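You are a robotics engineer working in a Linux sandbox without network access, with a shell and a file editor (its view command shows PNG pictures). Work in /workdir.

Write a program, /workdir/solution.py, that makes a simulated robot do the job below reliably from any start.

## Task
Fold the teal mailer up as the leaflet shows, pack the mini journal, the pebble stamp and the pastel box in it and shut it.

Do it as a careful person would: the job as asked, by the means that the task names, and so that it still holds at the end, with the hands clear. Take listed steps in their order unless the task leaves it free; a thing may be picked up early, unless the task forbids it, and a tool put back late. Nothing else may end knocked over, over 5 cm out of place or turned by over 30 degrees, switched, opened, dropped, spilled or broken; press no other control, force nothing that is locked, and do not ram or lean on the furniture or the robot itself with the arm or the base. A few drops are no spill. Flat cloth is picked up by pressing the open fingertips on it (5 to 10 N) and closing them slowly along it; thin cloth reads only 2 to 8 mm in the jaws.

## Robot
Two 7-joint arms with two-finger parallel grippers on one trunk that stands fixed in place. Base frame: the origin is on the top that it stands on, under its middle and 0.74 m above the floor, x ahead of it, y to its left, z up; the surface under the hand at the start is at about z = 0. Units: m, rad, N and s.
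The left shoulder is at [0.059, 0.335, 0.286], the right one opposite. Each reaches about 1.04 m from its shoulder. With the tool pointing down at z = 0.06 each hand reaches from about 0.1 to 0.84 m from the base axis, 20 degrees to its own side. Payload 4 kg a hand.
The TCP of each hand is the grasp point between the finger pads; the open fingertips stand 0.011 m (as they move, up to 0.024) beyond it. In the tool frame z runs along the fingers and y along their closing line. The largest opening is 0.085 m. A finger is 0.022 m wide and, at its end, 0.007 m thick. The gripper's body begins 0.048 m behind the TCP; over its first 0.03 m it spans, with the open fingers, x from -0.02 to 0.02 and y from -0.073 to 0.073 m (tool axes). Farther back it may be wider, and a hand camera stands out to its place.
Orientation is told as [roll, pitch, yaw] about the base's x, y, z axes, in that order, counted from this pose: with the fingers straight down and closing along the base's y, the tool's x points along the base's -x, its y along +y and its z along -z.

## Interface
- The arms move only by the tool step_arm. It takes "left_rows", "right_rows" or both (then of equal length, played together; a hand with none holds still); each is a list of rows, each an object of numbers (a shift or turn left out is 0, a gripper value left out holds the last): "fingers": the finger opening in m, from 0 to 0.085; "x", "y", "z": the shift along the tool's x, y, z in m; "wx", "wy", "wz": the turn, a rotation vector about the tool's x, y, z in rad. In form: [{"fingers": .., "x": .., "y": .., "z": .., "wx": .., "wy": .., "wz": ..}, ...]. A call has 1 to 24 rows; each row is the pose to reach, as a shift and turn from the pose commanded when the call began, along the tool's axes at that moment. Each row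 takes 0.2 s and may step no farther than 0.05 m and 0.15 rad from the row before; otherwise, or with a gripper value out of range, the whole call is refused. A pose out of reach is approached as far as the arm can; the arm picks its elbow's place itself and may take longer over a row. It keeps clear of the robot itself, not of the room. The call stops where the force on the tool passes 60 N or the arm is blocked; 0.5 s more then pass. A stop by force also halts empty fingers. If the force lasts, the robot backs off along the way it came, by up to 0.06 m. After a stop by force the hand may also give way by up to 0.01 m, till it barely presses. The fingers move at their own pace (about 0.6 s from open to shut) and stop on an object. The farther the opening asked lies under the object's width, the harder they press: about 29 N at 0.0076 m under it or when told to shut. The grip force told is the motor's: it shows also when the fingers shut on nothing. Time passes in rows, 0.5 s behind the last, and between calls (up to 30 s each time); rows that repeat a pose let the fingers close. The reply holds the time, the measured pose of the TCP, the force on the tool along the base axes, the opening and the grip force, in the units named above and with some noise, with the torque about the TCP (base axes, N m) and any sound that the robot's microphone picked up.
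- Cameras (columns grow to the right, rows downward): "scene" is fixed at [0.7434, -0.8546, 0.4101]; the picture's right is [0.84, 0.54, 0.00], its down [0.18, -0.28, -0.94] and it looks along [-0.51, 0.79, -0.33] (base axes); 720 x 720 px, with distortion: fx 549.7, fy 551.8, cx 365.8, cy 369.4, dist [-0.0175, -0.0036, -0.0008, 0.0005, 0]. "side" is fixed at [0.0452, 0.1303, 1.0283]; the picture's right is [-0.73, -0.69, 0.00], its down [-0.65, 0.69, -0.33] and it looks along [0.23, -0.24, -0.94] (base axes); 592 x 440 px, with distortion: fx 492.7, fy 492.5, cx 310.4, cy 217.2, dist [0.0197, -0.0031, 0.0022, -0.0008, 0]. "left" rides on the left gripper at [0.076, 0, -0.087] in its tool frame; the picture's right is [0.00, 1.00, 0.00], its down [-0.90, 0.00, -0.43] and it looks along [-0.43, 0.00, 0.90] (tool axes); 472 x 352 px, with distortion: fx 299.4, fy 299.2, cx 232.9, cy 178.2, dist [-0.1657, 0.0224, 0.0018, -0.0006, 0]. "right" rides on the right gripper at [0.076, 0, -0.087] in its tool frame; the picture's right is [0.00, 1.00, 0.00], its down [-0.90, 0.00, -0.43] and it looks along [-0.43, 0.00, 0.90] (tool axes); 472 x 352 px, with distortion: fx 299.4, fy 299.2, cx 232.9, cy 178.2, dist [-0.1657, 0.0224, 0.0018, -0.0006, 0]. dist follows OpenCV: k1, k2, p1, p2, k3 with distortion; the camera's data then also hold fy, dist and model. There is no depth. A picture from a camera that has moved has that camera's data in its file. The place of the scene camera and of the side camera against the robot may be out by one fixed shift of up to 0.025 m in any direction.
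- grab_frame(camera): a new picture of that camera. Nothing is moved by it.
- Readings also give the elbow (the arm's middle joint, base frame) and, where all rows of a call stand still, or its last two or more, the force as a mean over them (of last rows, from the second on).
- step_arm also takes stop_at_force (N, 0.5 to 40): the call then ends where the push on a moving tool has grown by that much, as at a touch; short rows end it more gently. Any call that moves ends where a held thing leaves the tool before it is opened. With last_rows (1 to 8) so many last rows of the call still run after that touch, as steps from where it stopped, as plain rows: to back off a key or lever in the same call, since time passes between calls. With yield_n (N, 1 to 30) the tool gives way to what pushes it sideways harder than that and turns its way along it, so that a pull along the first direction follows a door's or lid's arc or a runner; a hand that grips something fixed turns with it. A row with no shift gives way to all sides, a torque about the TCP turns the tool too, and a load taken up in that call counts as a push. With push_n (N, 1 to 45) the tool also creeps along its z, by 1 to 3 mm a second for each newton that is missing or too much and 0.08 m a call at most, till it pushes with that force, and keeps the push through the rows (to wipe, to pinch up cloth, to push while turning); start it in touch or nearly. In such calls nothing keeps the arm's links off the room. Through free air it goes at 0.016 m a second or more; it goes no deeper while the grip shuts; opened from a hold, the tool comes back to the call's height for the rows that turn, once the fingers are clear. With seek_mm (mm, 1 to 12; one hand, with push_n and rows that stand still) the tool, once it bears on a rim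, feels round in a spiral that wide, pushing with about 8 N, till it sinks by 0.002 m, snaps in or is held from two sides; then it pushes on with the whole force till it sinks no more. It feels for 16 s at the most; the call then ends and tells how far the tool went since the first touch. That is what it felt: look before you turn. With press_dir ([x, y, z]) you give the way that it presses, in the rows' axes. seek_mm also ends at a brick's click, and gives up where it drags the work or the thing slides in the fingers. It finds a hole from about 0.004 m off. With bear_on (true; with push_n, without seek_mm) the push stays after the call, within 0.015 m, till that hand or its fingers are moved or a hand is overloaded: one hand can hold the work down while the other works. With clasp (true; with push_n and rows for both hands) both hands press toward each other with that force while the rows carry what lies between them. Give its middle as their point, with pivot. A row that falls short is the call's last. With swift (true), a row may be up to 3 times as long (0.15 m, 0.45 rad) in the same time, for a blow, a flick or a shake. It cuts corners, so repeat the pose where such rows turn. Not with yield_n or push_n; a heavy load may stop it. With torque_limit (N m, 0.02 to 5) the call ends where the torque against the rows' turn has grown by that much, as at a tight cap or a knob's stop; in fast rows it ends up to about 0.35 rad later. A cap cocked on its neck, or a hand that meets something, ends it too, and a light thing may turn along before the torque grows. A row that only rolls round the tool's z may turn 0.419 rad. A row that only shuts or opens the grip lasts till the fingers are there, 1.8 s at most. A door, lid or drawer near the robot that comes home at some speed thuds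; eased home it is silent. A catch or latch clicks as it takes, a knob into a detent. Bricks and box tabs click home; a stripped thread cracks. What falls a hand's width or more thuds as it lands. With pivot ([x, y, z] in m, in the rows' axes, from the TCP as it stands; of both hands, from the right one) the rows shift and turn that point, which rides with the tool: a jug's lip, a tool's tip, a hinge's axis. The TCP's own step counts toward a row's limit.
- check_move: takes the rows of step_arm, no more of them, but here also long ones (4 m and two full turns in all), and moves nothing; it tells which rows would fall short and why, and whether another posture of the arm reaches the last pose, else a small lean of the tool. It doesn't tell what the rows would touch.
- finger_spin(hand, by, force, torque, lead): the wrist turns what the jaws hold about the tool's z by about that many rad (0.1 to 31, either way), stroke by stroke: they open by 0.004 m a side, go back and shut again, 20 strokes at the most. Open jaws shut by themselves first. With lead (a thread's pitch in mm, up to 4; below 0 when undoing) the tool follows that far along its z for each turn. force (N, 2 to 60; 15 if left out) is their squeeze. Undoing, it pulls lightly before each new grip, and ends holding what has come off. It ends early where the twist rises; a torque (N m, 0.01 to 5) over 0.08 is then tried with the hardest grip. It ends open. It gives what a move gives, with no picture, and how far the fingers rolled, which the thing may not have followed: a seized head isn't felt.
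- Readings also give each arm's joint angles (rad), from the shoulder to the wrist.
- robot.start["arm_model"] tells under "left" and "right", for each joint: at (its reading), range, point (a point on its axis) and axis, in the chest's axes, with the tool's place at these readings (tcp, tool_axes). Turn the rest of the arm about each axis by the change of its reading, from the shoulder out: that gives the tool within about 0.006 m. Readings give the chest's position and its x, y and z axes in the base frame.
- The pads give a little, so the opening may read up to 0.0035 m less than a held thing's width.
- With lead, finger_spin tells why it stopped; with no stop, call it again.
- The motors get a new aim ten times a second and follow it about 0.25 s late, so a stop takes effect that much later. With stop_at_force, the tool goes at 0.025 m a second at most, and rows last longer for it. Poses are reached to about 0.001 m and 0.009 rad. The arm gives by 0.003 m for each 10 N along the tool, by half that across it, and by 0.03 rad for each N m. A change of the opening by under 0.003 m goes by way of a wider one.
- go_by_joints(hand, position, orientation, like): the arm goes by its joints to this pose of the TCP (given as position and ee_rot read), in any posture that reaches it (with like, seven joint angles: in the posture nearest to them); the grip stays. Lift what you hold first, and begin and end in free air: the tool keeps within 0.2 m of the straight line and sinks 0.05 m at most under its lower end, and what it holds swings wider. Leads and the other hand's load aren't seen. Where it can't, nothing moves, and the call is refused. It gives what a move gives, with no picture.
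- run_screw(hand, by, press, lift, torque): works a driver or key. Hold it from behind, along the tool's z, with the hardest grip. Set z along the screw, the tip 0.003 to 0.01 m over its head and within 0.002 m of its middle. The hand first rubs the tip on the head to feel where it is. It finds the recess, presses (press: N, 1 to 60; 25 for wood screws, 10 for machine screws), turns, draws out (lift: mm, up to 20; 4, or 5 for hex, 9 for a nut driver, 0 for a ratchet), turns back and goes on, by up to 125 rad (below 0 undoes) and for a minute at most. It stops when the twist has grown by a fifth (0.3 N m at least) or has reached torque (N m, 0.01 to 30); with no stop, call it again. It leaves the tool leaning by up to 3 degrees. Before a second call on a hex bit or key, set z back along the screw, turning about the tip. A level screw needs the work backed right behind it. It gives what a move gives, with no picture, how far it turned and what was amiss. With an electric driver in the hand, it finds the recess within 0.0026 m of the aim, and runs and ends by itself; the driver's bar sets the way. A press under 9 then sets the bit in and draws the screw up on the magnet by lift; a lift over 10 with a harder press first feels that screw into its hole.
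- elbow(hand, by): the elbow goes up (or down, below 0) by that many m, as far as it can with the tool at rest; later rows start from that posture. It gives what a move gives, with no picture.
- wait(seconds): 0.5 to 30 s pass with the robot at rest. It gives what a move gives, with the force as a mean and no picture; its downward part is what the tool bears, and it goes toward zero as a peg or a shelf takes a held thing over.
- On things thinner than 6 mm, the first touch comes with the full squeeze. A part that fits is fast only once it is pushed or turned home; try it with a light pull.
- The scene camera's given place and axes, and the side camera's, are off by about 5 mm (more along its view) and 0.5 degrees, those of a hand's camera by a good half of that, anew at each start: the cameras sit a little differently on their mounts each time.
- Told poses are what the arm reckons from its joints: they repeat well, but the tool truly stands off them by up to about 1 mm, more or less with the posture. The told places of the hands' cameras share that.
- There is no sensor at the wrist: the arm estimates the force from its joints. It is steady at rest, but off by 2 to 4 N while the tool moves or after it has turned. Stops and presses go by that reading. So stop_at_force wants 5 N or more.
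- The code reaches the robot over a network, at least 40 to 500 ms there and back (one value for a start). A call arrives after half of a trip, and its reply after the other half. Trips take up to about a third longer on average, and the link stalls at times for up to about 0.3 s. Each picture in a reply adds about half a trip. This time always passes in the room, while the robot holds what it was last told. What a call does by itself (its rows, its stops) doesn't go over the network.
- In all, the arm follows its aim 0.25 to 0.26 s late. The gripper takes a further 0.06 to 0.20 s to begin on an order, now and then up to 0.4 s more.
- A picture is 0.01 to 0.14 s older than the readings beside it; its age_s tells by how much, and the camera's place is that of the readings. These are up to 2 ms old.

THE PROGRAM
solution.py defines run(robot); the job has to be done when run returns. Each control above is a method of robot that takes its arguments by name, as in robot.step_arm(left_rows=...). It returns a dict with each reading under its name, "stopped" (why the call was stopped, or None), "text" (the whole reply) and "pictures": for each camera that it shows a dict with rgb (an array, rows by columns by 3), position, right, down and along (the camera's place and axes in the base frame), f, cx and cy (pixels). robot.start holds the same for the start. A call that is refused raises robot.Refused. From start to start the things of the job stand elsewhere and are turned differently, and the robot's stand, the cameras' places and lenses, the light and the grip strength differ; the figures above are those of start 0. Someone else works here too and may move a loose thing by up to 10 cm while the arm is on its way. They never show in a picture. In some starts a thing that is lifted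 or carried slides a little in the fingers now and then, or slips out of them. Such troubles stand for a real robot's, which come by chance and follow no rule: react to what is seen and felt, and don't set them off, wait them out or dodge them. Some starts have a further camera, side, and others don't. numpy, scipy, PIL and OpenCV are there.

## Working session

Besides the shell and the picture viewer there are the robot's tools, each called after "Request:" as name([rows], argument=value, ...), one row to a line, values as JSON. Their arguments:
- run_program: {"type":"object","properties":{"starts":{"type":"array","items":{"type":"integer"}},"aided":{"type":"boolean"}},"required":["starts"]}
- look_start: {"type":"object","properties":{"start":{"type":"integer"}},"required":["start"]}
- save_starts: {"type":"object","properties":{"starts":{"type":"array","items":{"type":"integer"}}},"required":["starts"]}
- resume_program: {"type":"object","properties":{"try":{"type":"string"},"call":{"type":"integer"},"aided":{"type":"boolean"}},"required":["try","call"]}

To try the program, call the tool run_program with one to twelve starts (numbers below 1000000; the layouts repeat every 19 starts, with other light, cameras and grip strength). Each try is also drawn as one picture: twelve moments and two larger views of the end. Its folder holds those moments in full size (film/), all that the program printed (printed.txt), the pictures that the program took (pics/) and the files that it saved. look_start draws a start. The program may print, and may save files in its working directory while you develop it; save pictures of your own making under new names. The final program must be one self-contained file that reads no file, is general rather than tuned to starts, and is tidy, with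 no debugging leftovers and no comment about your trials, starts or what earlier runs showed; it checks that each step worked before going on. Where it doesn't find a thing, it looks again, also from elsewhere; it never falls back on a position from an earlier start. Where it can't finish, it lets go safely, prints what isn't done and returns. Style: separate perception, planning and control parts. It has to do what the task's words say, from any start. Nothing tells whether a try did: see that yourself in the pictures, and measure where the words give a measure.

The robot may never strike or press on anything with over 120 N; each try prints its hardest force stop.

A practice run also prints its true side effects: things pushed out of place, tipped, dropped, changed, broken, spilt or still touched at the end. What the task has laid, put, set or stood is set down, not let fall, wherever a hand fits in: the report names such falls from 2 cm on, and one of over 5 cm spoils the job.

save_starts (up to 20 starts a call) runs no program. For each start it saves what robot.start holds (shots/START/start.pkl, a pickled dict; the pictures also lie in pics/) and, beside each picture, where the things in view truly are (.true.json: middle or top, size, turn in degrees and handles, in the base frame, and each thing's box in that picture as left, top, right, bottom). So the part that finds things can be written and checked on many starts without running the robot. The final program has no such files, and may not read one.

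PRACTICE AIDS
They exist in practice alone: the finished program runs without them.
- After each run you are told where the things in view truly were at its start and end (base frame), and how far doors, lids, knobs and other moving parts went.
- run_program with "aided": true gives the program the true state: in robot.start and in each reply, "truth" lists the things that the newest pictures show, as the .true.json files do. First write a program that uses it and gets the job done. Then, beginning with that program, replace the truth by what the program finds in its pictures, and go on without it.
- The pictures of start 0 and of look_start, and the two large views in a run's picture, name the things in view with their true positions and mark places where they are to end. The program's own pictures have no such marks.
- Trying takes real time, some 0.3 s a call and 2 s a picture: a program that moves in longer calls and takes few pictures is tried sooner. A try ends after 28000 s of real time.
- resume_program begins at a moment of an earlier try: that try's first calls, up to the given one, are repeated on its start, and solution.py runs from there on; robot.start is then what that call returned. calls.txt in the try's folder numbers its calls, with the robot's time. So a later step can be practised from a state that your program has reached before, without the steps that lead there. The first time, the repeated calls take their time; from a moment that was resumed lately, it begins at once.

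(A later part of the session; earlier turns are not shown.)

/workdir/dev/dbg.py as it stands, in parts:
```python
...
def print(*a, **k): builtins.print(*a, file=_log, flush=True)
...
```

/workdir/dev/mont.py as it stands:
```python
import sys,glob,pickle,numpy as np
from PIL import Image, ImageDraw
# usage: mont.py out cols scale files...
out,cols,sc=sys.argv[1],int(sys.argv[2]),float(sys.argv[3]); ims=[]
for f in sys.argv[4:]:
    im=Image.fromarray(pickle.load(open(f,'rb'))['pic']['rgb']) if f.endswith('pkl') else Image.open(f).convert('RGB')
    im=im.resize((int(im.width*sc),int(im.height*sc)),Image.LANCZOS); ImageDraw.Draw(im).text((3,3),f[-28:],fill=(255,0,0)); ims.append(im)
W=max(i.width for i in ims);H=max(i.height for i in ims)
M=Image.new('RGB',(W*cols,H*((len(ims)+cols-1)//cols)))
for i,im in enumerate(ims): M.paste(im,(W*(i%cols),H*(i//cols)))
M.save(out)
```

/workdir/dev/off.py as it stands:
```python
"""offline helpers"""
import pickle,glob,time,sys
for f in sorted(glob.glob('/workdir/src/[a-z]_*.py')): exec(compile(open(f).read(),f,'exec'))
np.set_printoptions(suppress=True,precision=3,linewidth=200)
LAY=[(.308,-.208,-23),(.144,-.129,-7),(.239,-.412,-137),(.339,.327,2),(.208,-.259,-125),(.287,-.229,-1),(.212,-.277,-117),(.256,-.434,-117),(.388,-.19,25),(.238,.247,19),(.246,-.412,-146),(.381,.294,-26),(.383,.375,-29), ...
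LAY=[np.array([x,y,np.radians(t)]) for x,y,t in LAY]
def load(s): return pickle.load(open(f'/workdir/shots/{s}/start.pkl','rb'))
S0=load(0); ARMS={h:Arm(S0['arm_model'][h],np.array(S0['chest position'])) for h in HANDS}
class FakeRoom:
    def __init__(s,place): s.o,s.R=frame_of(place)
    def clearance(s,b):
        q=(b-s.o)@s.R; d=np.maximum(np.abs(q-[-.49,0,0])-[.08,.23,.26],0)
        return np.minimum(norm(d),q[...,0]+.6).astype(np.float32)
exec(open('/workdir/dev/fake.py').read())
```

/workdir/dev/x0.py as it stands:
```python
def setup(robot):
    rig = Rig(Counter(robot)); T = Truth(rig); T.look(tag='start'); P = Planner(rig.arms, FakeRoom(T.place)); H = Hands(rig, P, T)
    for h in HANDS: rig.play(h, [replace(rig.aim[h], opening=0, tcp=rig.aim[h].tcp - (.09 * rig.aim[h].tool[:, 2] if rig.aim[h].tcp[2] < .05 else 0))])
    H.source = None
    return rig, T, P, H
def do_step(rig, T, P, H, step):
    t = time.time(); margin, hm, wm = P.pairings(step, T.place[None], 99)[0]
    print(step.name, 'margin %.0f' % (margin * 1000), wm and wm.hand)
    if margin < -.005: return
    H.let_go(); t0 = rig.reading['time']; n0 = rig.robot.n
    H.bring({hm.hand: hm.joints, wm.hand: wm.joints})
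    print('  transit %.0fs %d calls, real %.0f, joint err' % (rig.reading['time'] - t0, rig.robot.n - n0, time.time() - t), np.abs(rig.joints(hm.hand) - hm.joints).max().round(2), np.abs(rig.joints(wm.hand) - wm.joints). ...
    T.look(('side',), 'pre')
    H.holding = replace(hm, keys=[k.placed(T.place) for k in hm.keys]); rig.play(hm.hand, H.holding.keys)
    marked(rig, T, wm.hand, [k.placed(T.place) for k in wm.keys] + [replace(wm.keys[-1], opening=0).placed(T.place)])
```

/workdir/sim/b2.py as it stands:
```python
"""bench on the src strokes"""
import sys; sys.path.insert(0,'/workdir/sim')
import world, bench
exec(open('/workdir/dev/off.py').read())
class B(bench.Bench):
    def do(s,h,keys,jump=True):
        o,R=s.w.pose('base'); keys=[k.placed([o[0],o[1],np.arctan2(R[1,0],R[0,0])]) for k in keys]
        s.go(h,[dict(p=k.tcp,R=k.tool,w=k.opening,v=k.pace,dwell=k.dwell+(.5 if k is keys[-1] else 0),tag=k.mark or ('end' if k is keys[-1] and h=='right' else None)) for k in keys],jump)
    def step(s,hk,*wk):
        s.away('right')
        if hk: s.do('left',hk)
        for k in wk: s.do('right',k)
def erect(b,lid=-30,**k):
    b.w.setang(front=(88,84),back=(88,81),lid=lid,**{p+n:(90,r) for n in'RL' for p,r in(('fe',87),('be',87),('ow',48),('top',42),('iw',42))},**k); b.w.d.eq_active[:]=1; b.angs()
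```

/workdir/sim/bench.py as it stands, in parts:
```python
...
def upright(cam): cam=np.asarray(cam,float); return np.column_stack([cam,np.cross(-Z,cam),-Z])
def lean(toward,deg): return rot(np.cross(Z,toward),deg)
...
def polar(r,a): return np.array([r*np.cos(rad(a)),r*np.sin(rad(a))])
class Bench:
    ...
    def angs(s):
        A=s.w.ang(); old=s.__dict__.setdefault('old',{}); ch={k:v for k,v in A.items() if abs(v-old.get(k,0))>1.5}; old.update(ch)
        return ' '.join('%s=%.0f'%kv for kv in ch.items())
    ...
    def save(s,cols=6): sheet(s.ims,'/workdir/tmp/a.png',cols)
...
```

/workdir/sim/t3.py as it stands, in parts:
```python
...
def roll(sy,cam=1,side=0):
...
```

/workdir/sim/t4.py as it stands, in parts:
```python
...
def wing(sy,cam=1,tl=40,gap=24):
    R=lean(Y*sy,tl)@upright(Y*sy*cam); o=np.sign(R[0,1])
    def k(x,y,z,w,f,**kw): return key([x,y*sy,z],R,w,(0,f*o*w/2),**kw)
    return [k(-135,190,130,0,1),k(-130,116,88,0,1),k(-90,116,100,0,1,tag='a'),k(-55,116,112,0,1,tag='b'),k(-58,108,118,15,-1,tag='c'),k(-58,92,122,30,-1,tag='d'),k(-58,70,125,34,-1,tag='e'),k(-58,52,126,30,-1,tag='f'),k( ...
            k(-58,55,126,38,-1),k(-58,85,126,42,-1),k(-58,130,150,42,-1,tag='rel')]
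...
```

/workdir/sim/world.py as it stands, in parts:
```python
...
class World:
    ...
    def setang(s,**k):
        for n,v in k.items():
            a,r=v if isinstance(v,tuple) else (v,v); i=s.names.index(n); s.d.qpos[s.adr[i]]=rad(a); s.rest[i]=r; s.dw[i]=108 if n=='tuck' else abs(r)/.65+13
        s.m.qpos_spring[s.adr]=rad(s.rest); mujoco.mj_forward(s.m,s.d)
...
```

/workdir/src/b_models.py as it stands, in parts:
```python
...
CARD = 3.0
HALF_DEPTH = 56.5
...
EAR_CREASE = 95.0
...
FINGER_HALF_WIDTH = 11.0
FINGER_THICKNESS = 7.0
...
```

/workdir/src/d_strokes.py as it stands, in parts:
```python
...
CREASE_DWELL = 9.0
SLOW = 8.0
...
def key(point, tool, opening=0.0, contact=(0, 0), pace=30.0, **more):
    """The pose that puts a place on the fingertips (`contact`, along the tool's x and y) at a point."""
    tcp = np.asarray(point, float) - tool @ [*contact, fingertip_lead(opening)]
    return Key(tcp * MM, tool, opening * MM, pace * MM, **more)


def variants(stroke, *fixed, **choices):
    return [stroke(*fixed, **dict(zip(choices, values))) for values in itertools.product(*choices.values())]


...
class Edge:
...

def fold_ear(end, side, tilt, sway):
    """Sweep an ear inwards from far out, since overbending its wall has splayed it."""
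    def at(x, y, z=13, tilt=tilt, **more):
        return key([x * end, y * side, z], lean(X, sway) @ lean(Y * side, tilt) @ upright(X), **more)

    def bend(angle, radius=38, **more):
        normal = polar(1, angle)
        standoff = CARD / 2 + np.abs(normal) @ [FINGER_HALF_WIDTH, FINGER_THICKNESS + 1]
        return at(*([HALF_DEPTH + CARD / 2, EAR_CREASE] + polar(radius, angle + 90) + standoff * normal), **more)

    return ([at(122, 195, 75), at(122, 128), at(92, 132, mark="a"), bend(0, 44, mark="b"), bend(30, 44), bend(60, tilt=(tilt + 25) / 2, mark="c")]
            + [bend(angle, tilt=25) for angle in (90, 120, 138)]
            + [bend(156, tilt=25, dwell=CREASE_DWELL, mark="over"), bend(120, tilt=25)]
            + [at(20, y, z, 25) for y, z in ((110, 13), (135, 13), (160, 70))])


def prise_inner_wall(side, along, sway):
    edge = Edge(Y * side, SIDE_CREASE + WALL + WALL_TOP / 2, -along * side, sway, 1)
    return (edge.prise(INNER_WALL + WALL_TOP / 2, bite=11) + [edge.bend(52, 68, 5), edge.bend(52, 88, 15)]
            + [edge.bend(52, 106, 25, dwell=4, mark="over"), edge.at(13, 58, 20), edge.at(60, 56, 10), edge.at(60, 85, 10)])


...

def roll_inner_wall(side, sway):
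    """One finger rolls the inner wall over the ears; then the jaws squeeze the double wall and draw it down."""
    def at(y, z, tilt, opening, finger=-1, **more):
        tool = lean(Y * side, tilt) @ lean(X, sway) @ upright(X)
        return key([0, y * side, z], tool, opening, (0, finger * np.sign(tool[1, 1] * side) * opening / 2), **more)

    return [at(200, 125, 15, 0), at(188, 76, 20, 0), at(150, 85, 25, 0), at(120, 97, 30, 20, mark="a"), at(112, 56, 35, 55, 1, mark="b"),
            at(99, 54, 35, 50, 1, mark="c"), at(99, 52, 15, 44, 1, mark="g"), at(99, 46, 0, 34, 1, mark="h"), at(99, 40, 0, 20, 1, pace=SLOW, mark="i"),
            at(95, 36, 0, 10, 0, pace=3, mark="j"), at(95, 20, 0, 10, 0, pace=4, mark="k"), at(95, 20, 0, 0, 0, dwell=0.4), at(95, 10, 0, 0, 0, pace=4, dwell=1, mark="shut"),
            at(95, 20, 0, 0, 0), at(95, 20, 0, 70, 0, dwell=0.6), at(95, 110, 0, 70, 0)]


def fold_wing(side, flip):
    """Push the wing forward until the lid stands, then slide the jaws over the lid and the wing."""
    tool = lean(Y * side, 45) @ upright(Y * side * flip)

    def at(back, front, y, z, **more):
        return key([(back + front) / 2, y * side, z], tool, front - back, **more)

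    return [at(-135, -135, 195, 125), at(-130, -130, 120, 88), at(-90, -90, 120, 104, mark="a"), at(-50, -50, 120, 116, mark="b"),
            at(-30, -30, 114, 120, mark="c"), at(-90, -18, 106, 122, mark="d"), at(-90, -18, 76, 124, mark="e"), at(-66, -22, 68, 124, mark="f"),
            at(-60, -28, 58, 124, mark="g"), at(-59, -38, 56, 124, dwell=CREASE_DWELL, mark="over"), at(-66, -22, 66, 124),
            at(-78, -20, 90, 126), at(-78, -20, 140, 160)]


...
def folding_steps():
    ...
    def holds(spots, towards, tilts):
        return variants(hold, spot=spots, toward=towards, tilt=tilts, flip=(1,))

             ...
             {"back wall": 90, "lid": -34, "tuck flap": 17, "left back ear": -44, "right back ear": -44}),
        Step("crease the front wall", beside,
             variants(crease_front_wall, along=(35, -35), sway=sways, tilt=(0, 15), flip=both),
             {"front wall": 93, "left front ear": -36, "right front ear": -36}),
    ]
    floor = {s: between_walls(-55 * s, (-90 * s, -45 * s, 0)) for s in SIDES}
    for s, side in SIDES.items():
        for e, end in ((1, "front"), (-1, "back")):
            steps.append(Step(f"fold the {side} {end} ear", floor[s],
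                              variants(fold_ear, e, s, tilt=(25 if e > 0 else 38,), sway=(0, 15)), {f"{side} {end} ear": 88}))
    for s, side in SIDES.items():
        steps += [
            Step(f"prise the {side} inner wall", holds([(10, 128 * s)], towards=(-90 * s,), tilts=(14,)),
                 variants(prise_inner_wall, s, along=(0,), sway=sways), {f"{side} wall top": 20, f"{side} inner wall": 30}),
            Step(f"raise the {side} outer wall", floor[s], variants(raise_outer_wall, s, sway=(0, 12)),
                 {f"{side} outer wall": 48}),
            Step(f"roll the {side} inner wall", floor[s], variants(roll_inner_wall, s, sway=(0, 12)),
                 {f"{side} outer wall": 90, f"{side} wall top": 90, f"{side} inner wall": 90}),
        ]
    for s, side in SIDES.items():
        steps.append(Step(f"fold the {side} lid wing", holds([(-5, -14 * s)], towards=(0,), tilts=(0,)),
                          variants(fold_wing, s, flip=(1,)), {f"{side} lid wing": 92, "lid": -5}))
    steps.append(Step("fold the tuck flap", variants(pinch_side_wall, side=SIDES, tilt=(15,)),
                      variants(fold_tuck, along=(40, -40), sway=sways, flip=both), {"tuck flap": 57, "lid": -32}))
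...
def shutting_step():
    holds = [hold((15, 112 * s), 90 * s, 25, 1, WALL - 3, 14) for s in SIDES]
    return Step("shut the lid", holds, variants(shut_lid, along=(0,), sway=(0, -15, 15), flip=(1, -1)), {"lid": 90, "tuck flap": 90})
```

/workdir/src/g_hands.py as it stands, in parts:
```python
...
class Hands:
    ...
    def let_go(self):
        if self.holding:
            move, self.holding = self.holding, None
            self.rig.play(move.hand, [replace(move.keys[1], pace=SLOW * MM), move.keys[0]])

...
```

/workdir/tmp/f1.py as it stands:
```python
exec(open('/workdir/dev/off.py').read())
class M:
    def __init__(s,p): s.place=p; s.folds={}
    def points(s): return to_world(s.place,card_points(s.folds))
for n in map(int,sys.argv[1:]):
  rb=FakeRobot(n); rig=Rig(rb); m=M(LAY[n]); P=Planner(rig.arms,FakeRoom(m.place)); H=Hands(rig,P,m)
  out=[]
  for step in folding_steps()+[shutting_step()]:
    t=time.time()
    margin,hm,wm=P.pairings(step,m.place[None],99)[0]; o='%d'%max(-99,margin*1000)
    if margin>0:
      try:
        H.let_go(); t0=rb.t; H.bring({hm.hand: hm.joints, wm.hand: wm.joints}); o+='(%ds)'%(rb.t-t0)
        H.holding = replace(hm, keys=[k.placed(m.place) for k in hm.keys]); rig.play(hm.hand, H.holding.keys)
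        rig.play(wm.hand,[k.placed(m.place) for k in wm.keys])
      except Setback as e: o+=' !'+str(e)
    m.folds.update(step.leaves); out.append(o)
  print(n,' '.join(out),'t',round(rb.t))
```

View /workdir/tmp/a.png

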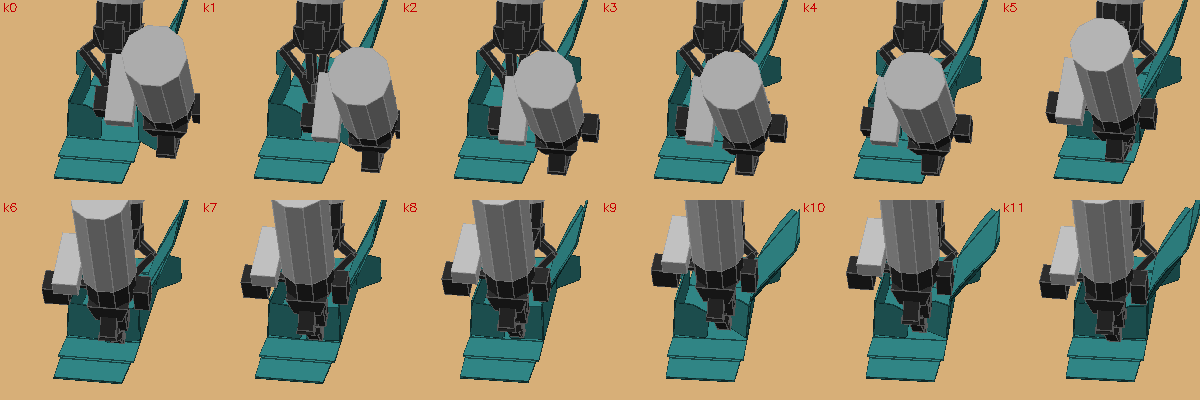

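```bash
cd /workdir && cat > tmp/s6.py <<'EOF'
exec(open('/workdir/sim/b2.py').read())
for tilt,sway in ((42,12),(45,15)):
  b=B(at=(0,.12,.08),span=.3,cam=(100,25)); S=folding_steps(); b.w.setang(front=(94,96),back=(91,96),lid=-30,tuck=17,feR=90,feL=-36,beR=-44,beL=-44); b.angs()
  K=fold_ear(-1,1,tilt,sway)
  for i,k in enumerate(K): k.mark='k%d'%i
  b.step(S[5].holds[0],K);b.save(6)
EOF
time python3 tmp/s6.py
```

```text
k0     back=94 | F [-0. -0. -0.] | 
k1      | F [-0. -1. -1.] | 
k2     back=95 lid=-36 beR=-41 | F [-7.  8.  3.] | lacpl-lid:2 beR-rafol:9
k3     lid=-34 beR=-16 | F [-0.  1.  0.] | lacpl-lid:1 beR-rafol:1
k4     beR=7 | F [ 0. -0. -0.] | lacpl-lid:1 beR-rafol:1
k5     lid=-32 beR=44 | F [-2.  0.  0.] | beR-rapad:2
k6     back=93 lid=-30 beR=77 | F [-1.  1. -0.] | beR-rafol:2
k7     beR=98 | F [-1.  3.  0.] | 
k8     beR=122 | F [-0.  3.  0.] | beR-rapad:3
k9     feR=94 beR=155 | F [1. 1. 0.] | beR-rapad:2
k10    back=89 beR=138 | F [2. 1. 0.] | 
k11    feR=75 beR=106 | F [0. 1. 0.] | 
k12    feR=86 beR=96 | F [ 0.  1. -0.] | 
k13     | F [0. 0. 0.] | 
k0     back=94 | F [-0. -0. -0.] | 
k1      | F [-0. -1. -1.] | 
k2     back=95 lid=-35 beR=-40 | F [-8. 10.  4.] | lacpl-lid:2 beR-rafol:12
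k3     beR=-16 | F [0. 1. 0.] | beR-rafol:2
k4     beR=9 | F [ 0. -0. -0.] | lacpl-lid:1 beR-rafol:1
k5     lid=-32 beR=44 | F [-2.  0.  0.] | beR-rapad:2
k6     back=93 lid=-30 beR=77 | F [-2.  2.  1.] | beR-owR:7 beR-rafol:7
k7     beR=98 | F [-1.  3. -0.] | beR-rafol:3
k8     feR=92 beR=122 | F [-0.  3.  0.] | beR-rapad:3
k9     feR=94 beR=154 | F [1. 1. 0.] | beR-rapad:2
k10    front=91 back=87 feR=85 beR=140 | F [-7.  1.  7.] | feR-rbspr:11 beR-rapad:2
k11    feR=71 beR=105 | F [ 0.  1. -0.] | 
k12    back=90 feR=85 beR=96 | F [ 0.  1. -0.] | 
k13     | F [0. 0. 0.] | 
real	0m3.132s
user	0m3.301s
sys	0m0.031s
```

```bash
cd /workdir && python3 - <<'EOF'
p='src/d_strokes.py'; s=open(p).read()
a=s.index("def fold_ear"); b=s.index("def prise_inner_wall")
s=s[:a]+'''def fold_ear(end, side):
    """Sweep an ear inwards from far out, since overbending its wall has splayed it.

    At a back ear the hand also has to lean clear of the lid's wing.
    """
    wide, sway = (25, 0) if end > 0 else (42, 7)

    def at(x, y, z, tilt, sway=0, **more):
        return key([x * end, y * side, z], lean(X, sway) @ lean(Y * side, tilt) @ upright(X), **more)

    def bend(angle, radius=38, tilt=25, sway=sway, **more):
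        normal = polar(1, angle)
        standoff = CARD / 2 + np.abs(normal) @ [FINGER_HALF_WIDTH, FINGER_THICKNESS + 1]
        x, y = [HALF_DEPTH + CARD / 2, EAR_CREASE] + polar(radius, angle + 90) + standoff * normal
        return at(x, y, 13, tilt, sway, **more)

    return [at(122, 195, 75, wide), at(122, 130, 13, wide), at(92, 134, 13, wide), bend(0, 44, wide, 0, mark="b"),
            bend(30, 44, wide, 0), bend(60, 38, (wide + 25) / 2), bend(90), bend(120), bend(138),
            bend(156, dwell=CREASE_DWELL, mark="over"), bend(120), at(24, 110, 13, 25, sway), at(24, 135, 13, 25, sway),
            at(20, 160, 70, 25)]


'''+s[b:]
s=s.replace("""floor[s],
                              variants(fold_ear, e, s, tilt=(25 if e > 0 else 38,), sway=(0, 15)), {""","floor[s], [fold_ear(e, s)], {")
open(p,'w').write(s)
EOF
cat > tmp/s6.py <<'EOF'
exec(open('/workdir/sim/b2.py').read())
for err in ((0,0,0),(-3,-3,0)):
  b=B(at=(0,.12,.08),span=.3,cam=(100,25),err=err); S=folding_steps(); b.w.setang(front=(94,96),back=(91,96),lid=-30,tuck=17,feR=90,feL=-36,beR=-44,beL=-44); b.angs()
  K=fold_ear(-1,1)
  for i,k in enumerate(K): k.mark='k%d'%i
  b.step(S[5].holds[0],K);b.save(6)
EOF
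time python3 tmp/s6.py;  python3 tmp/f1.py 14 17
```

```text
k0     back=94 | F [ 0. -0. -0.] | 
k1      | F [-0. -1. -1.] | 
k2     beR=-40 | F [-1.  2.  0.] | 
k3     beR=-18 | F [-0.  1. -0.] | beR-rbpad:1
k4     beR=5 | F [-0. -1. -0.] | beR-rapad:1
k5     beR=44 | F [-1. -0.  0.] | beR-rapad:2
k6     beR=77 | F [-2.  2.  0.] | beR-rafol:2
k7     beR=99 | F [-2.  4.  0.] | beR-rafol:3
k8     beR=122 | F [-0.  3.  0.] | beR-rapad:5
k9     back=92 beR=155 | F [1. 1. 0.] | beR-rapad:2
k10    back=89 beR=139 | F [2. 1. 0.] | beR-rapad:2
k11    beR=107 | F [ 0.  1. -0.] | 
k12    beR=97 | F [-0.  1. -0.] | 
k13     | F [0. 0. 0.] | 
k0      | F [ 0. -0. -0.] | 
k1      | F [-0. -1. -1.] | 
k2      | F [-0.  1. -0.] | beR-rbpad:5
k3     beR=-22 | F [ 0.  1. -0.] | 
k4     beR=2 | F [ 0. -1. -0.] | beR-rapad:2
k5     beR=44 | F [-2.  0.  1.] | beR-rapad:2
k6     lid=-32 beR=80 | F [-1.  1.  0.] | beR-rafol:2
k7     beR=106 | F [-1.  3.  0.] | beR-rafol:4
k8     beR=130 | F [0. 3. 0.] | beR-rapad:3
k9     beR=160 | F [1. 1. 0.] | beR-rapad:2
k10    back=89 beR=146 | F [2. 1. 0.] | 
k11    beR=115 | F [0. 1. 0.] | 
k12    beR=100 | F [-0.  1. -0.] | 
k13     | F [0. 0. 0.] | 
14 31(17s) 20(9s) 31(6s) 30(8s) 31(10s) 13(7s) 29(2s) 29(10s) 16(15s) 21(13s) 31(8s) 30(2s) 27(15s) 31(12s) 30(5s) 30(10s) 9(14s) 31(9s) 29(7s) t 502
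17 31(11s) 30(12s) 30(7s) 30(8s) 31(10s) 30(7s) -24 30(9s) -4 27(17s) 31(14s) 31(2s) 26(10s) 31(8s) 31(2s) -66 -5 31(9s) 31(5s) t 378
real	0m3.111s
user	0m3.256s
sys	0m0.056s
```

```bash
cd /workdir && cat > dev/x1.py <<'EOF'
def run(robot):
    rig, T, P, H = setup(robot)
    try:
        S = folding_steps()
        for step in S[2:11] + S[12:14]:
            for v in step.strokes:
                for k in v: k.mark = None
        for step in S[:2] + [S[9], S[12]]:
            for v in step.strokes: v[1].mark = 'pre'; v[3].mark = 'in'
        for step in (S + [shutting_step()] if T.place[1] > 0 else S[:1]):
            do_step(rig, T, P, H, step)
            if step.name.startswith('roll') and any(abs(T.folds[k] - v) > 8 for k, v in step.leaves.items()): break
    except Exception: print(traceback.format_exc()[-300:])
    H.let_go()
EOF
dev/mk dev/x0.py dev/x1.py
```

```text
(no output)
```

Request:
run_program(starts=[14,17], aided=true)

```text
start 14: the program ran to its end; ended at 354 s after 178 calls; force stops 0; side effects: none; picture: runs/016_start14/film.png
truly, at the start (base frame, m): teal mailer middle [0.456, 0.138, 0.002], turned 48.0 degrees; mini journal middle [0.784, 0.46, 0.015], turned -111.0 degrees; teal mailer inside top [0.453, 0.141, 0.003], turned 48.0 degrees; pebble stamp middle [0.687, 0.502, 0.016], turned -120.0 degrees; pastel box middle [0.599, 0.546, 0.015], turned -112.0 degrees; leaflet middle [0.213, 0.62, 0.133], turned 44.0 degrees; teal mailer left outer wall middle [0.37, 0.041, 0.002], turned to -0.0 degrees (shut 90.0, open 0.0); teal mailer left wall top middle [0.347, 0.015, 0.002], turned to 0.0 degrees (shut 90.0, open 0.0); teal mailer left back ear middle [0.312, 0.106, 0.002], turned to 0.0 degrees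 (shut 90.0, open 0.0); teal mailer left inner wall middle [0.324, -0.011, 0.002], turned to 0.0 degrees (shut 90.0, open 0.0); teal mailer left front ear middle [0.441, -0.009, 0.002], turned to -0.0 degrees (shut 90.0, open 0.0); teal mailer back wall middle [0.39, 0.197, 0.002], turned to -0.0 degrees (shut 90.0, open 0.0); teal mailer front wall middle [0.522, 0.08, 0.002], turned to 0.0 degrees (shut 90.0, open 0.0); teal mailer right lid wing middle [0.399, 0.337, 0.002], turned to 0.0 degrees (shut 90.0, open 0.0); teal mailer left lid wing middle [0.252, 0.172, 0.002], turned to 0.0 degrees (shut 90.0, open 0.0); teal mailer lid middle [0.326, 0.254, 0.002], turned to -0.0 degrees (shut 90.0, open 0.0)
truly, at the end (base frame, m): teal mailer middle [0.465, 0.145, 0.002], turned 48.0 degrees; mini journal middle [0.784, 0.46, 0.015], turned -111.0 degrees; teal mailer inside top [0.462, 0.147, 0.003], turned 48.0 degrees; pebble stamp middle [0.687, 0.502, 0.016], turned -120.0 degrees; pastel box middle [0.599, 0.546, 0.015], turned -112.0 degrees; teal mailer right inner wall middle [0.538, 0.226, 0.07], turned to 74.5 degrees (shut 90.0, open 0.0); teal mailer right wall top middle [0.557, 0.247, 0.055], turned to 30.9 degrees (shut 90.0, open 0.0); teal mailer left back ear middle [0.374, 0.098, 0.034], turned to 88.9 degrees (shut 90.0, open 0.0); teal mailer right back ear middle [0.503, 0.24, 0.034], turned to 86.5 degrees (shut 90.0, open 0.0); teal mailer right front ear middle [0.553, 0.193, 0.033], turned to 89.5 degrees (shut 90.0, open 0.0); teal mailer left front ear middle [0.425, 0.053, 0.033], turned to 91.1 degrees (shut 90.0, open 0.0); teal mailer right outer wall middle [0.544, 0.232, 0.026], turned to 51.7 degrees (shut 90.0, open 0.0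); teal mailer right lid wing middle [0.464, 0.294, 0.106], turned to 0.3 degrees (shut 90.0, open 0.0); teal mailer left lid wing middle [0.316, 0.131, 0.106], turned to 0.7 degrees (shut 90.0, open 0.0); teal mailer lid middle [0.39, 0.212, 0.105], turned to -34.9 degrees (shut 90.0, open 0.0); teal mailer back wall middle [0.42, 0.185, 0.033], turned to 83.2 degrees (shut 90.0, open 0.0)
truly, parts that move: teal mailer left outer wall turns from 90 (shut) to 0 (open) degrees: -0 at the start, -0.2 to 1.7 on the way, 0.1 at the end; teal mailer left wall top turns from 90 (shut) to 0 (open) degrees: 0 at the start, 0 to 1.9 on the way, 0.9 at the end; teal mailer left back ear turns from 90 (shut) to 0 (open) degrees: 0 at the start, -77.2 to 151.4 on the way, 88.9 at the end; teal mailer left inner wall turns from 90 (shut) to 0 (open) degrees: 0 at the start, 0 to 0 on the way, -0 at the end; teal mailer left front ear turns from 90 (shut) to 0 (open) degrees: -0 at the start, -68.4 to 154.7 on the way, 91.1 at the end; teal mailer back wall turns from 90 (shut) to 0 (open) degrees: -0 at the start, -0.1 to 160.7 on the way, 83.2 at the end; teal mailer front wall turns from 90 (shut) to 0 (open) degrees: 0 at the start, 0 to 159.7 on the way, 87.4 at the end; teal mailer right lid wing turns from 90 (shut) to 0 (open) degrees: 0 at the start, 0 to 0.4 on the way, 0.3 at the end

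start 17: the program ran to its end; ended at 40 s after 21 calls; force stops 0; side effects: none; picture: runs/016_start17/film.png
truly, at the start (base frame, m): teal mailer middle [0.345, -0.194, 0.002], turned 85.0 degrees; mini journal middle [0.374, 0.113, 0.015], turned -161.0 degrees; teal mailer inside top [0.341, -0.193, 0.003], turned 85.0 degrees; pebble stamp middle [0.345, 0.215, 0.016], turned -170.0 degrees; pastel box middle [0.323, 0.311, 0.015], turned -162.0 degrees; teal mailer right front ear middle [0.441, -0.081, 0.002], turned to -0.0 degrees (shut 90.0, open 0.0); narrow walnut board middle [0.349, 0.206, 0.003], turned -165.0 degrees; teal mailer front wall middle [0.432, -0.201, 0.002], turned to 0.0 degrees (shut 90.0, open 0.0); teal mailer right outer wall middle [0.356, -0.064, 0.002], turned to -0.0 degrees (shut 90.0, open 0.0); teal mailer right wall top middle [0.359, -0.029, 0.002], turned to 0.0 degrees (shut 90.0, open 0.0); teal mailer right inner wall middle [0.361, 0.005, 0.002], turned to 0.0 degrees (shut 90.0, open 0.0); teal mailer right back ear middle [0.268, -0.067, 0.002], turned to 0.0 degrees (shut 90.0, open 0.0); teal mailer left front ear middle [0.422, -0.32, 0.002], turned to -0.0 degrees (shut 90.0, open 0.0); teal mailer back wall middle [0.257, -0.187, 0.002], turned to -0.0 degrees (shut 90.0, open 0.0); teal mailer left outer wall middle [0.334, -0.323, 0.002], turned to -0.0 degrees (shut 90.0, open 0.0); teal mailer left wall top middle [0.331, -0.358, 0.002], turned to 0.0 degrees (shut 90.0, open 0.0)
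truly, at the end (base frame, m): teal mailer middle [0.345, -0.194, 0.002], turned 85.0 degrees; mini journal middle [0.374, 0.113, 0.015], turned -161.0 degrees; teal mailer inside top [0.341, -0.193, 0.003], turned 85.0 degrees; pebble stamp middle [0.345, 0.215, 0.016], turned -170.0 degrees; pastel box middle [0.323, 0.311, 0.015], turned -162.0 degrees; teal mailer front wall middle [0.421, -0.2, 0.026], turned to 51.1 degrees (shut 90.0, open 0.0); teal mailer right back ear middle [0.268, -0.067, 0.002], turned to 0.1 degrees (shut 90.0, open 0.0); teal mailer right outer wall middle [0.356, -0.064, 0.002], turned to 0.1 degrees (shut 90.0, open 0.0); teal mailer right front ear middle [0.43, -0.08, 0.025], turned to 0.0 degrees (shut 90.0, open 0.0); teal mailer back wall middle [0.257, -0.186, 0.002], turned to 0.0 degrees (shut 90.0, open 0.0); teal mailer right wall top middle [0.358, -0.029, 0.002], turned to -0.0 degrees (shut 90.0, open 0.0); teal mailer right lid wing middle [0.18, -0.069, 0.002], turned to -0.0 degrees (shut 90.0, open 0.0); teal mailer right inner wall middle [0.361, 0.005, 0.002], turned to -0.0 degrees (shut 90.0, open 0.0); teal mailer lid middle [0.171, -0.179, 0.002], turned to -0.0 degrees (shut 90.0, open 0.0); teal mailer left front ear middle [0.41, -0.319, 0.025], turned to -0.0 degrees (shut 90.0, open 0.0); teal mailer left back ear middle [0.249, -0.306, 0.002], turned to 0.0 degrees (shut 90.0, open 0.0)
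truly, parts that move: teal mailer right front ear turns from 90 (shut) to 0 (open) degrees: -0 at the start, -0 to -0 on the way, 0 at the end; teal mailer front wall turns from 90 (shut) to 0 (open) degrees: 0 at the start, 0 to 51.1 on the way, 51.1 at the end; teal mailer right outer wall turns from 90 (shut) to 0 (open) degrees: -0 at the start, -0 to 0.1 on the way, 0.1 at the end; teal mailer right wall top turns from 90 (shut) to 0 (open) degrees: 0 at the start, 0 to 0 on the way, -0 at the end; teal mailer right inner wall turns from 90 (shut) to 0 (open) degrees: 0 at the start, 0 to 0 on the way, -0 at the end; teal mailer right back ear turns from 90 (shut) to 0 (open) degrees: 0 at the start, 0 to 0.1 on the way, 0.1 at the end; teal mailer left front ear turns from 90 (shut) to 0 (open) degrees: -0 at the start, -0 to -0 on the way, -0 at the end; teal mailer back wall turns from 90 (shut) to 0 (open) degrees: -0 at the start, -0 to -0 on the way, 0 at the end
```

```bash
cd /workdir && dev/lg 2 | grep -v transit
```

```text
00:08:29
== runs/016_start14
prise the front wall margin 31 right
 pre n12 t30 give [ 0 -1 0] F [-1 3 4] w0 BOX 456 138 -41.6
 in n15 t31 give [12 0 3] F [14 0 7] w0 
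 lift n18 t34 give [12 0 5] F [11 -3 12] w0 front=47
 end n21 t38 give [-1 0 0] F [-2 0 4] w0 front=54
prise the tuck flap margin 21 left
 pre n29 t49 give [ 0 0 -1] F [ 3 -8 0] w0 
 in n32 t51 give [-8 2 2] F [-22 0 9] w0 BOX 460 136 -41.8
 lift n35 t53 give [-6 3 3] F [-18 -2 11] w0 tuck=44 BOX 460 134 -42.4
 end n38 t57 give [-1 0 -1] F [ 2 -7 -1] w0 tuck=50
raise the back wall margin 31 left
 end n49 t85 give [ 0 -1 1] F [ 2 -7 -2] w0 back=47 tuck=19 BOX 459 140 -41.8
crease the back wall margin 31 left
 end n60 t115 give [-1 0 0] F [ 2 -3 0] w0 lbe=-44 back=91 lid=-35 tuck=17
crease the front wall margin 31 right
 end n71 t145 give [0 0 1] F [-2 -1 4] w0 lwt=2 lfe=-32 front=93 rfe=-32
fold the right front ear margin 9 left
 end n82 t171 give [0 0 0] F [ 2 -6 -1] w0 front=88 rfe=91
fold the right back ear margin 29 left
 end n91 t191 give [1 0 1] F [ 1 -7 -2] w0 back=84 rbe=91 BOX 461 141 -41.9
fold the left front ear margin 29 right
 end n103 t219 give [0 0 0] F [-3 0 3] w0 lfe=91
fold the left back ear margin 19 left
 end n116 t254 give [ 0 0 -1] F [ 2 -8 -1] w0 lbe=89 BOX 463 143 -42.1
prise the right inner wall margin 19 left
 pre n125 t280 give [0 0 0] F [ 2 -6 0] w0 
 in n128 t282 give [ 0 13 4] F [ 4 8 -1] w0 
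 end n133 t291 give [0 0 1] F [ 2 -7 -1] w0 riw=55 rwt=2
raise the right outer wall margin 31 left
 end n143 t324 give [0 1 0] F [ 2 -7 -2] w0 riw=28
roll the right inner wall margin 31 left
 a n150 t332 give [0 0 1] F [ 0 -7 1] w20 row=69 riw=34
 b n153 t333 give [0 0 2] F [ 1 -4 -1] w55 row=90 riw=55 rwt=6
 c n156 t335 give [0 0 1] F [ 2 -6 0] w51 riw=64 rwt=8
 g n159 t337 give [0 1 2] F [ 2 -5 1] w43 riw=90
 h n162 t339 give [0 1 2] F [ 3 -6 2] w35 riw=116 rwt=10
 i n165 t340 give [0 0 3] F [ 2 -7 6] w22 riw=136
 j n168 t342 give [ 0 -2 4] F [ 2 -10 8] w15 riw=130 rwt=34
 k n171 t344 give [2 0 5] F [ 3 -7 8] w12 riw=122 rwt=53 BOX 464 145 -42.3
 shut n174 t347 give [ 2 1 13] F [-2 -7 23] w9 riw=120 rwt=60
 end n177 t352 give [ 0 -1 1] F [ 3 -8 -1] w0 rfe=90 row=52 rbe=86 riw=74 rwt=31
== runs/016_start17
prise the front wall margin 31 left
 pre n11 t26 give [ 0 0 -1] F [ 2 3 -1] w0 BOX 345 -194 -4.6
 in n14 t29 give [12 0 4] F [16 -2 -3] w0 front=2
 lift n17 t32 give [10 0 6] F [12 2 4] w0 front=49
 end n20 t37 give [0 0 0] F [ 0 4 -2] w0 front=51
```

```bash
cd /workdir && python3 dev/mont.py tmp/m.png 4 1 $(ls runs/016_start14/sc*_{i,k,shut}.jpg) $(ls runs/016_start14/si*_shut.jpg); sed -n 142,148p runs/016_start14/calls.txt
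```

```text
142 323.7 s grab_frame
143 323.9 s grab_frame
144 325.7 s step_arm
145 327.5 s go_by_joints
146 327.6 s grab_frame
147 329.7 s step_arm
148 332.0 s step_arm
```

View /workdir/tmp/m.png

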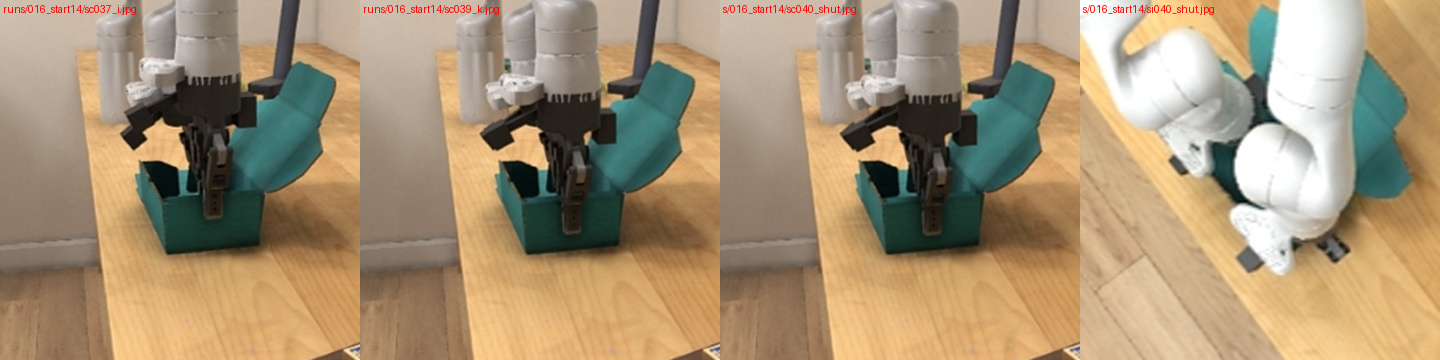

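```bash
cd /workdir && python3 - <<'EOF'
p='src/d_strokes.py'; s=open(p).read()
a=s.index("def roll_inner_wall"); b=s.index("def fold_wing")
s=s[:a]+'''def roll_inner_wall(side, sway):
    """One finger rolls the inner wall over the ears; the jaws squeeze the double wall and the palm presses it home."""
    def at(y, z, tilt, opening, finger, sway=sway, **more):
        tool = lean(Y * side, tilt) @ lean(X, sway) @ upright(X)
        contact = (0, finger * np.sign(tool[1, 1] * side) * opening / 2)
        return key([-0.7 * sway, y * side, z], tool, opening, contact, **more)

    def seat(z, opening, **more):
        return at(95, z, 0, opening, 0, 27, **more)

    return [at(200, 125, 15, 0, -1), at(188, 76, 20, 0, -1), at(150, 85, 25, 0, -1), at(120, 97, 30, 20, -1),
            at(112, 56, 35, 55, 1), at(99, 54, 35, 50, 1), at(99, 52, 15, 44, 1), at(99, 46, 0, 34, 1, 12),
            at(99, 38, 0, 20, 1, 20, pace=SLOW, mark="i"), seat(28, 14, pace=4, mark="j"), seat(12, 14, pace=4, mark="k"),
            seat(12, 7, dwell=0.6, mark="l"), seat(-2, 7, pace=4, dwell=0.6, mark="m"), seat(-2, 0, dwell=0.8, mark="shut"),
            seat(20, 30, dwell=0.4), seat(30, 70, dwell=0.4), at(95, 110, 0, 70, 0)]


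'''+s[b:]
s=s.replace('''{f"{side} wall top": 20, f"{side} inner wall": 30}''','''{f"{side} inner wall": 55}''').replace('''{f"{side} outer wall": 48}''','''{f"{side} outer wall": 50, f"{side} inner wall": 28}''')
open(p,'w').write(s)
EOF
cat > tmp/s5.py <<'EOF'
exec(open('/workdir/sim/b2.py').read())
S=folding_steps()
top,iw,dt,di=2,28,10,98
b=B(at=(0,.085,.06),span=.2,cam=(60,12)); b.w.setang(front=87,back=88,lid=-33,tuck=16,feR=90,beR=88,owR=50,topR=top,iwR=iw)
for n,v in(('topR',dt),('iwR',di)): b.w.dw[b.w.names.index(n)]=v
b.step(S[5].holds[0]); b.angs(); b.step(None,roll_inner_wall(1,0)); b.save(5); print(b.w.sounds)
EOF
python3 tmp/s5.py; python3 tmp/f1.py 14
```

```text
i      beR=91 owR=90 topR=13 iwR=138 | F [4. 2. 4.] | owR-rbpad:5 iwR-rapad:4
j      topR=33 iwR=135 | F [ 3. -4.  6.] | feR-owR:5 feR-iwR:10 beR-owR:10 beR-iwR:10 owR-rbpad:3 iwR-rapad:7
k      topR=43 iwR=131 | F [ 0. -4.  3.] | feR-owR:7 feR-iwR:9 beR-owR:8 beR-iwR:10 iwR-rapad:4
l      topR=52 iwR=128 | F [0. 0. 5.] | feR-owR:10 feR-iwR:12 beR-owR:7 beR-iwR:8 owR-rbpad:7 iwR-rapad:5
m      topR=54 iwR=126 | F [ 0.  0. 16.] | base-rapad:13 feR-owR:1 feR-iwR:3 beR-owR:2 beR-iwR:3 owR-rbpad:7 iwR-rapad:4
shut    | F [ 0.  0. 16.] | base-rapad:14 feR-owR:4 feR-iwR:17 beR-owR:4 beR-iwR:18 owR-rbpad:28 iwR-rapad:33
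end    feR=88 beR=88 owR=53 topR=26 iwR=77 | F [0. 0. 0.] | 
[]
14 31(17s) 20(9s) 31(6s) 30(8s) 31(10s) 13(7s) 29(2s) 29(10s) 16(15s) 21(13s) 31(8s) 30(3s) 27(15s) 31(12s) 29(5s) 30(10s) 9(14s) 31(9s) 29(7s) t 507
```

```bash
cd /workdir && cat > tmp/roll.py <<'EOF'
def rollkeys(side, kind, sway=0):
    def at(y, z, tilt, opening, finger, sway=sway, **more):
        tool = lean(Y * side, tilt) @ lean(X, sway) @ upright(X)
        contact = (0, finger * np.sign(tool[1, 1] * side) * opening / 2)
        return key([-0.7 * sway, y * side, z], tool, opening, contact, **more)
    way_in = [at(200, 125, 15, 0, -1), at(188, 70, 20, 0, -1), at(150, 85, 25, 0, -1), at(120, 97, 30, 20, -1), at(112, 56, 35, 55, 1), at(99, 54, 35, 50, 1), at(99, 52, 15, 44, 1, mark='g')]
    again = [at(160, 110, 35, 70, 1), at(150, 36, 35, 70, 1, mark='a'), at(116, 46, 35, 62, 1), at(99, 50, 30, 50, 1, mark='c'), at(99, 52, 15, 44, 1, mark='g')]
    iron = [at(99, 68, -10, 44, 1, pace=SLOW, mark='up'), at(90, 67, -15, 38, 1, pace=3, mark='in'), at(88, 60, -15, 30, 1, pace=3, mark='dn'), at(89, 50, -10, 27, 1, pace=3, dwell=6, mark='iron'), at(96, 70, 0, 30, 1), at(120, 110, 20, 50, 1, mark='off')]
    seat = [at(99, 46, 0, 34, 1, mark='h'), at(99, 38, 0, 20, 1, pace=SLOW, mark="i"), at(95, 28, 0, 14, 0, pace=4, mark="j"), at(95, 14, 0, 14, 0, pace=4, mark="k"), at(95, 14, 0, 0, 0, dwell=.8, mark="shut"),
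            at(95, 14, 0, 70, 0, dwell=0.6), at(95, 110, 0, 70, 0)]
    return {'iron': way_in + iron + again + seat, 'plain': way_in + seat, 'again': again + iron + again + seat}[kind]
EOF
cat > tmp/s5.py <<'EOF'
exec(open('/workdir/sim/b2.py').read()); exec(open('/workdir/tmp/roll.py').read())
S=folding_steps()
top,iw,dt,di=2,28,10,98
b=B(at=(0,.085,.06),span=.15,cam=(0,2)); b.w.setang(front=87,back=88,lid=-33,tuck=16,feR=90,beR=88,owR=50,topR=top,iwR=iw)
for g in('front','back','lid','wingR'): del b.w.hull[b.w.m.geom(g).id]
for n,v in(('topR',dt),('iwR',di)): b.w.dw[b.w.names.index(n)]=v
b.step(S[5].holds[0]); b.angs(); b.step(None,rollkeys(1,'iron')); b.save(8); print(b.w.sounds)
EOF
python3 tmp/s5.py
```

```text
g      beR=91 owR=90 topR=16 iwR=78 | F [0. 2. 4.] | feR-owR:2 beR-owR:2 iwR-rapad:4
up     topR=22 iwR=81 | F [ 0.  8. 11.] | iwR-rapad:3 lBODY-racpl:10
in     owR=84 topR=20 | F [ 0. 19. 22.] | iwR-rapad:3 lBODY-racpl:23
dn     owR=80 iwR=85 | F [ 0. 19. 22.] | iwR-rapad:3 lBODY-racpl:25
iron   feR=88 beR=88 owR=75 topR=61 iwR=59 | F [ 0. 10. 25.] | feR-iwR:2 beR-iwR:2 iwR-rbpad:15 lBODY-racpl:12
off    owR=52 topR=33 iwR=40 | F [0. 0. 1.] | 
a      owR=50 | F [-0. -0. -1.] | 
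c      owR=68 topR=-1 iwR=62 | F [ 0. 10.  4.] | owR-rbpad:34 iwR-rapad:28
g      owR=76 topR=-11 iwR=76 | F [ 0.  7. -1.] | owR-rbpad:31 rbpad-topR:4 iwR-rapad:29
h      owR=78 topR=7 iwR=71 | F [0. 2. 4.] | owR-rbpad:16 rbpad-topR:17 iwR-rapad:31
i      owR=75 topR=14 iwR=60 | F [ 0.  4. 12.] | owR-rbpad:9 rbpad-topR:26 iwR-raspr:35
j      owR=65 topR=24 | F [-0.  9. 21.] | owR-rbpad:6 rbpad-topR:31 iwR-raspr:30
k      owR=56 topR=35 | F [-0. 21. 34.] | owR-rbpad:7 rbpad-topR:47 iwR-raspr:18
shut   owR=53 topR=38 | F [-0. 23. 34.] | owR-rbpad:5 rbpad-topR:56 iwR-raspr:18
end    topR=11 iwR=38 | F [0. 0. 0.] | 
[]
```

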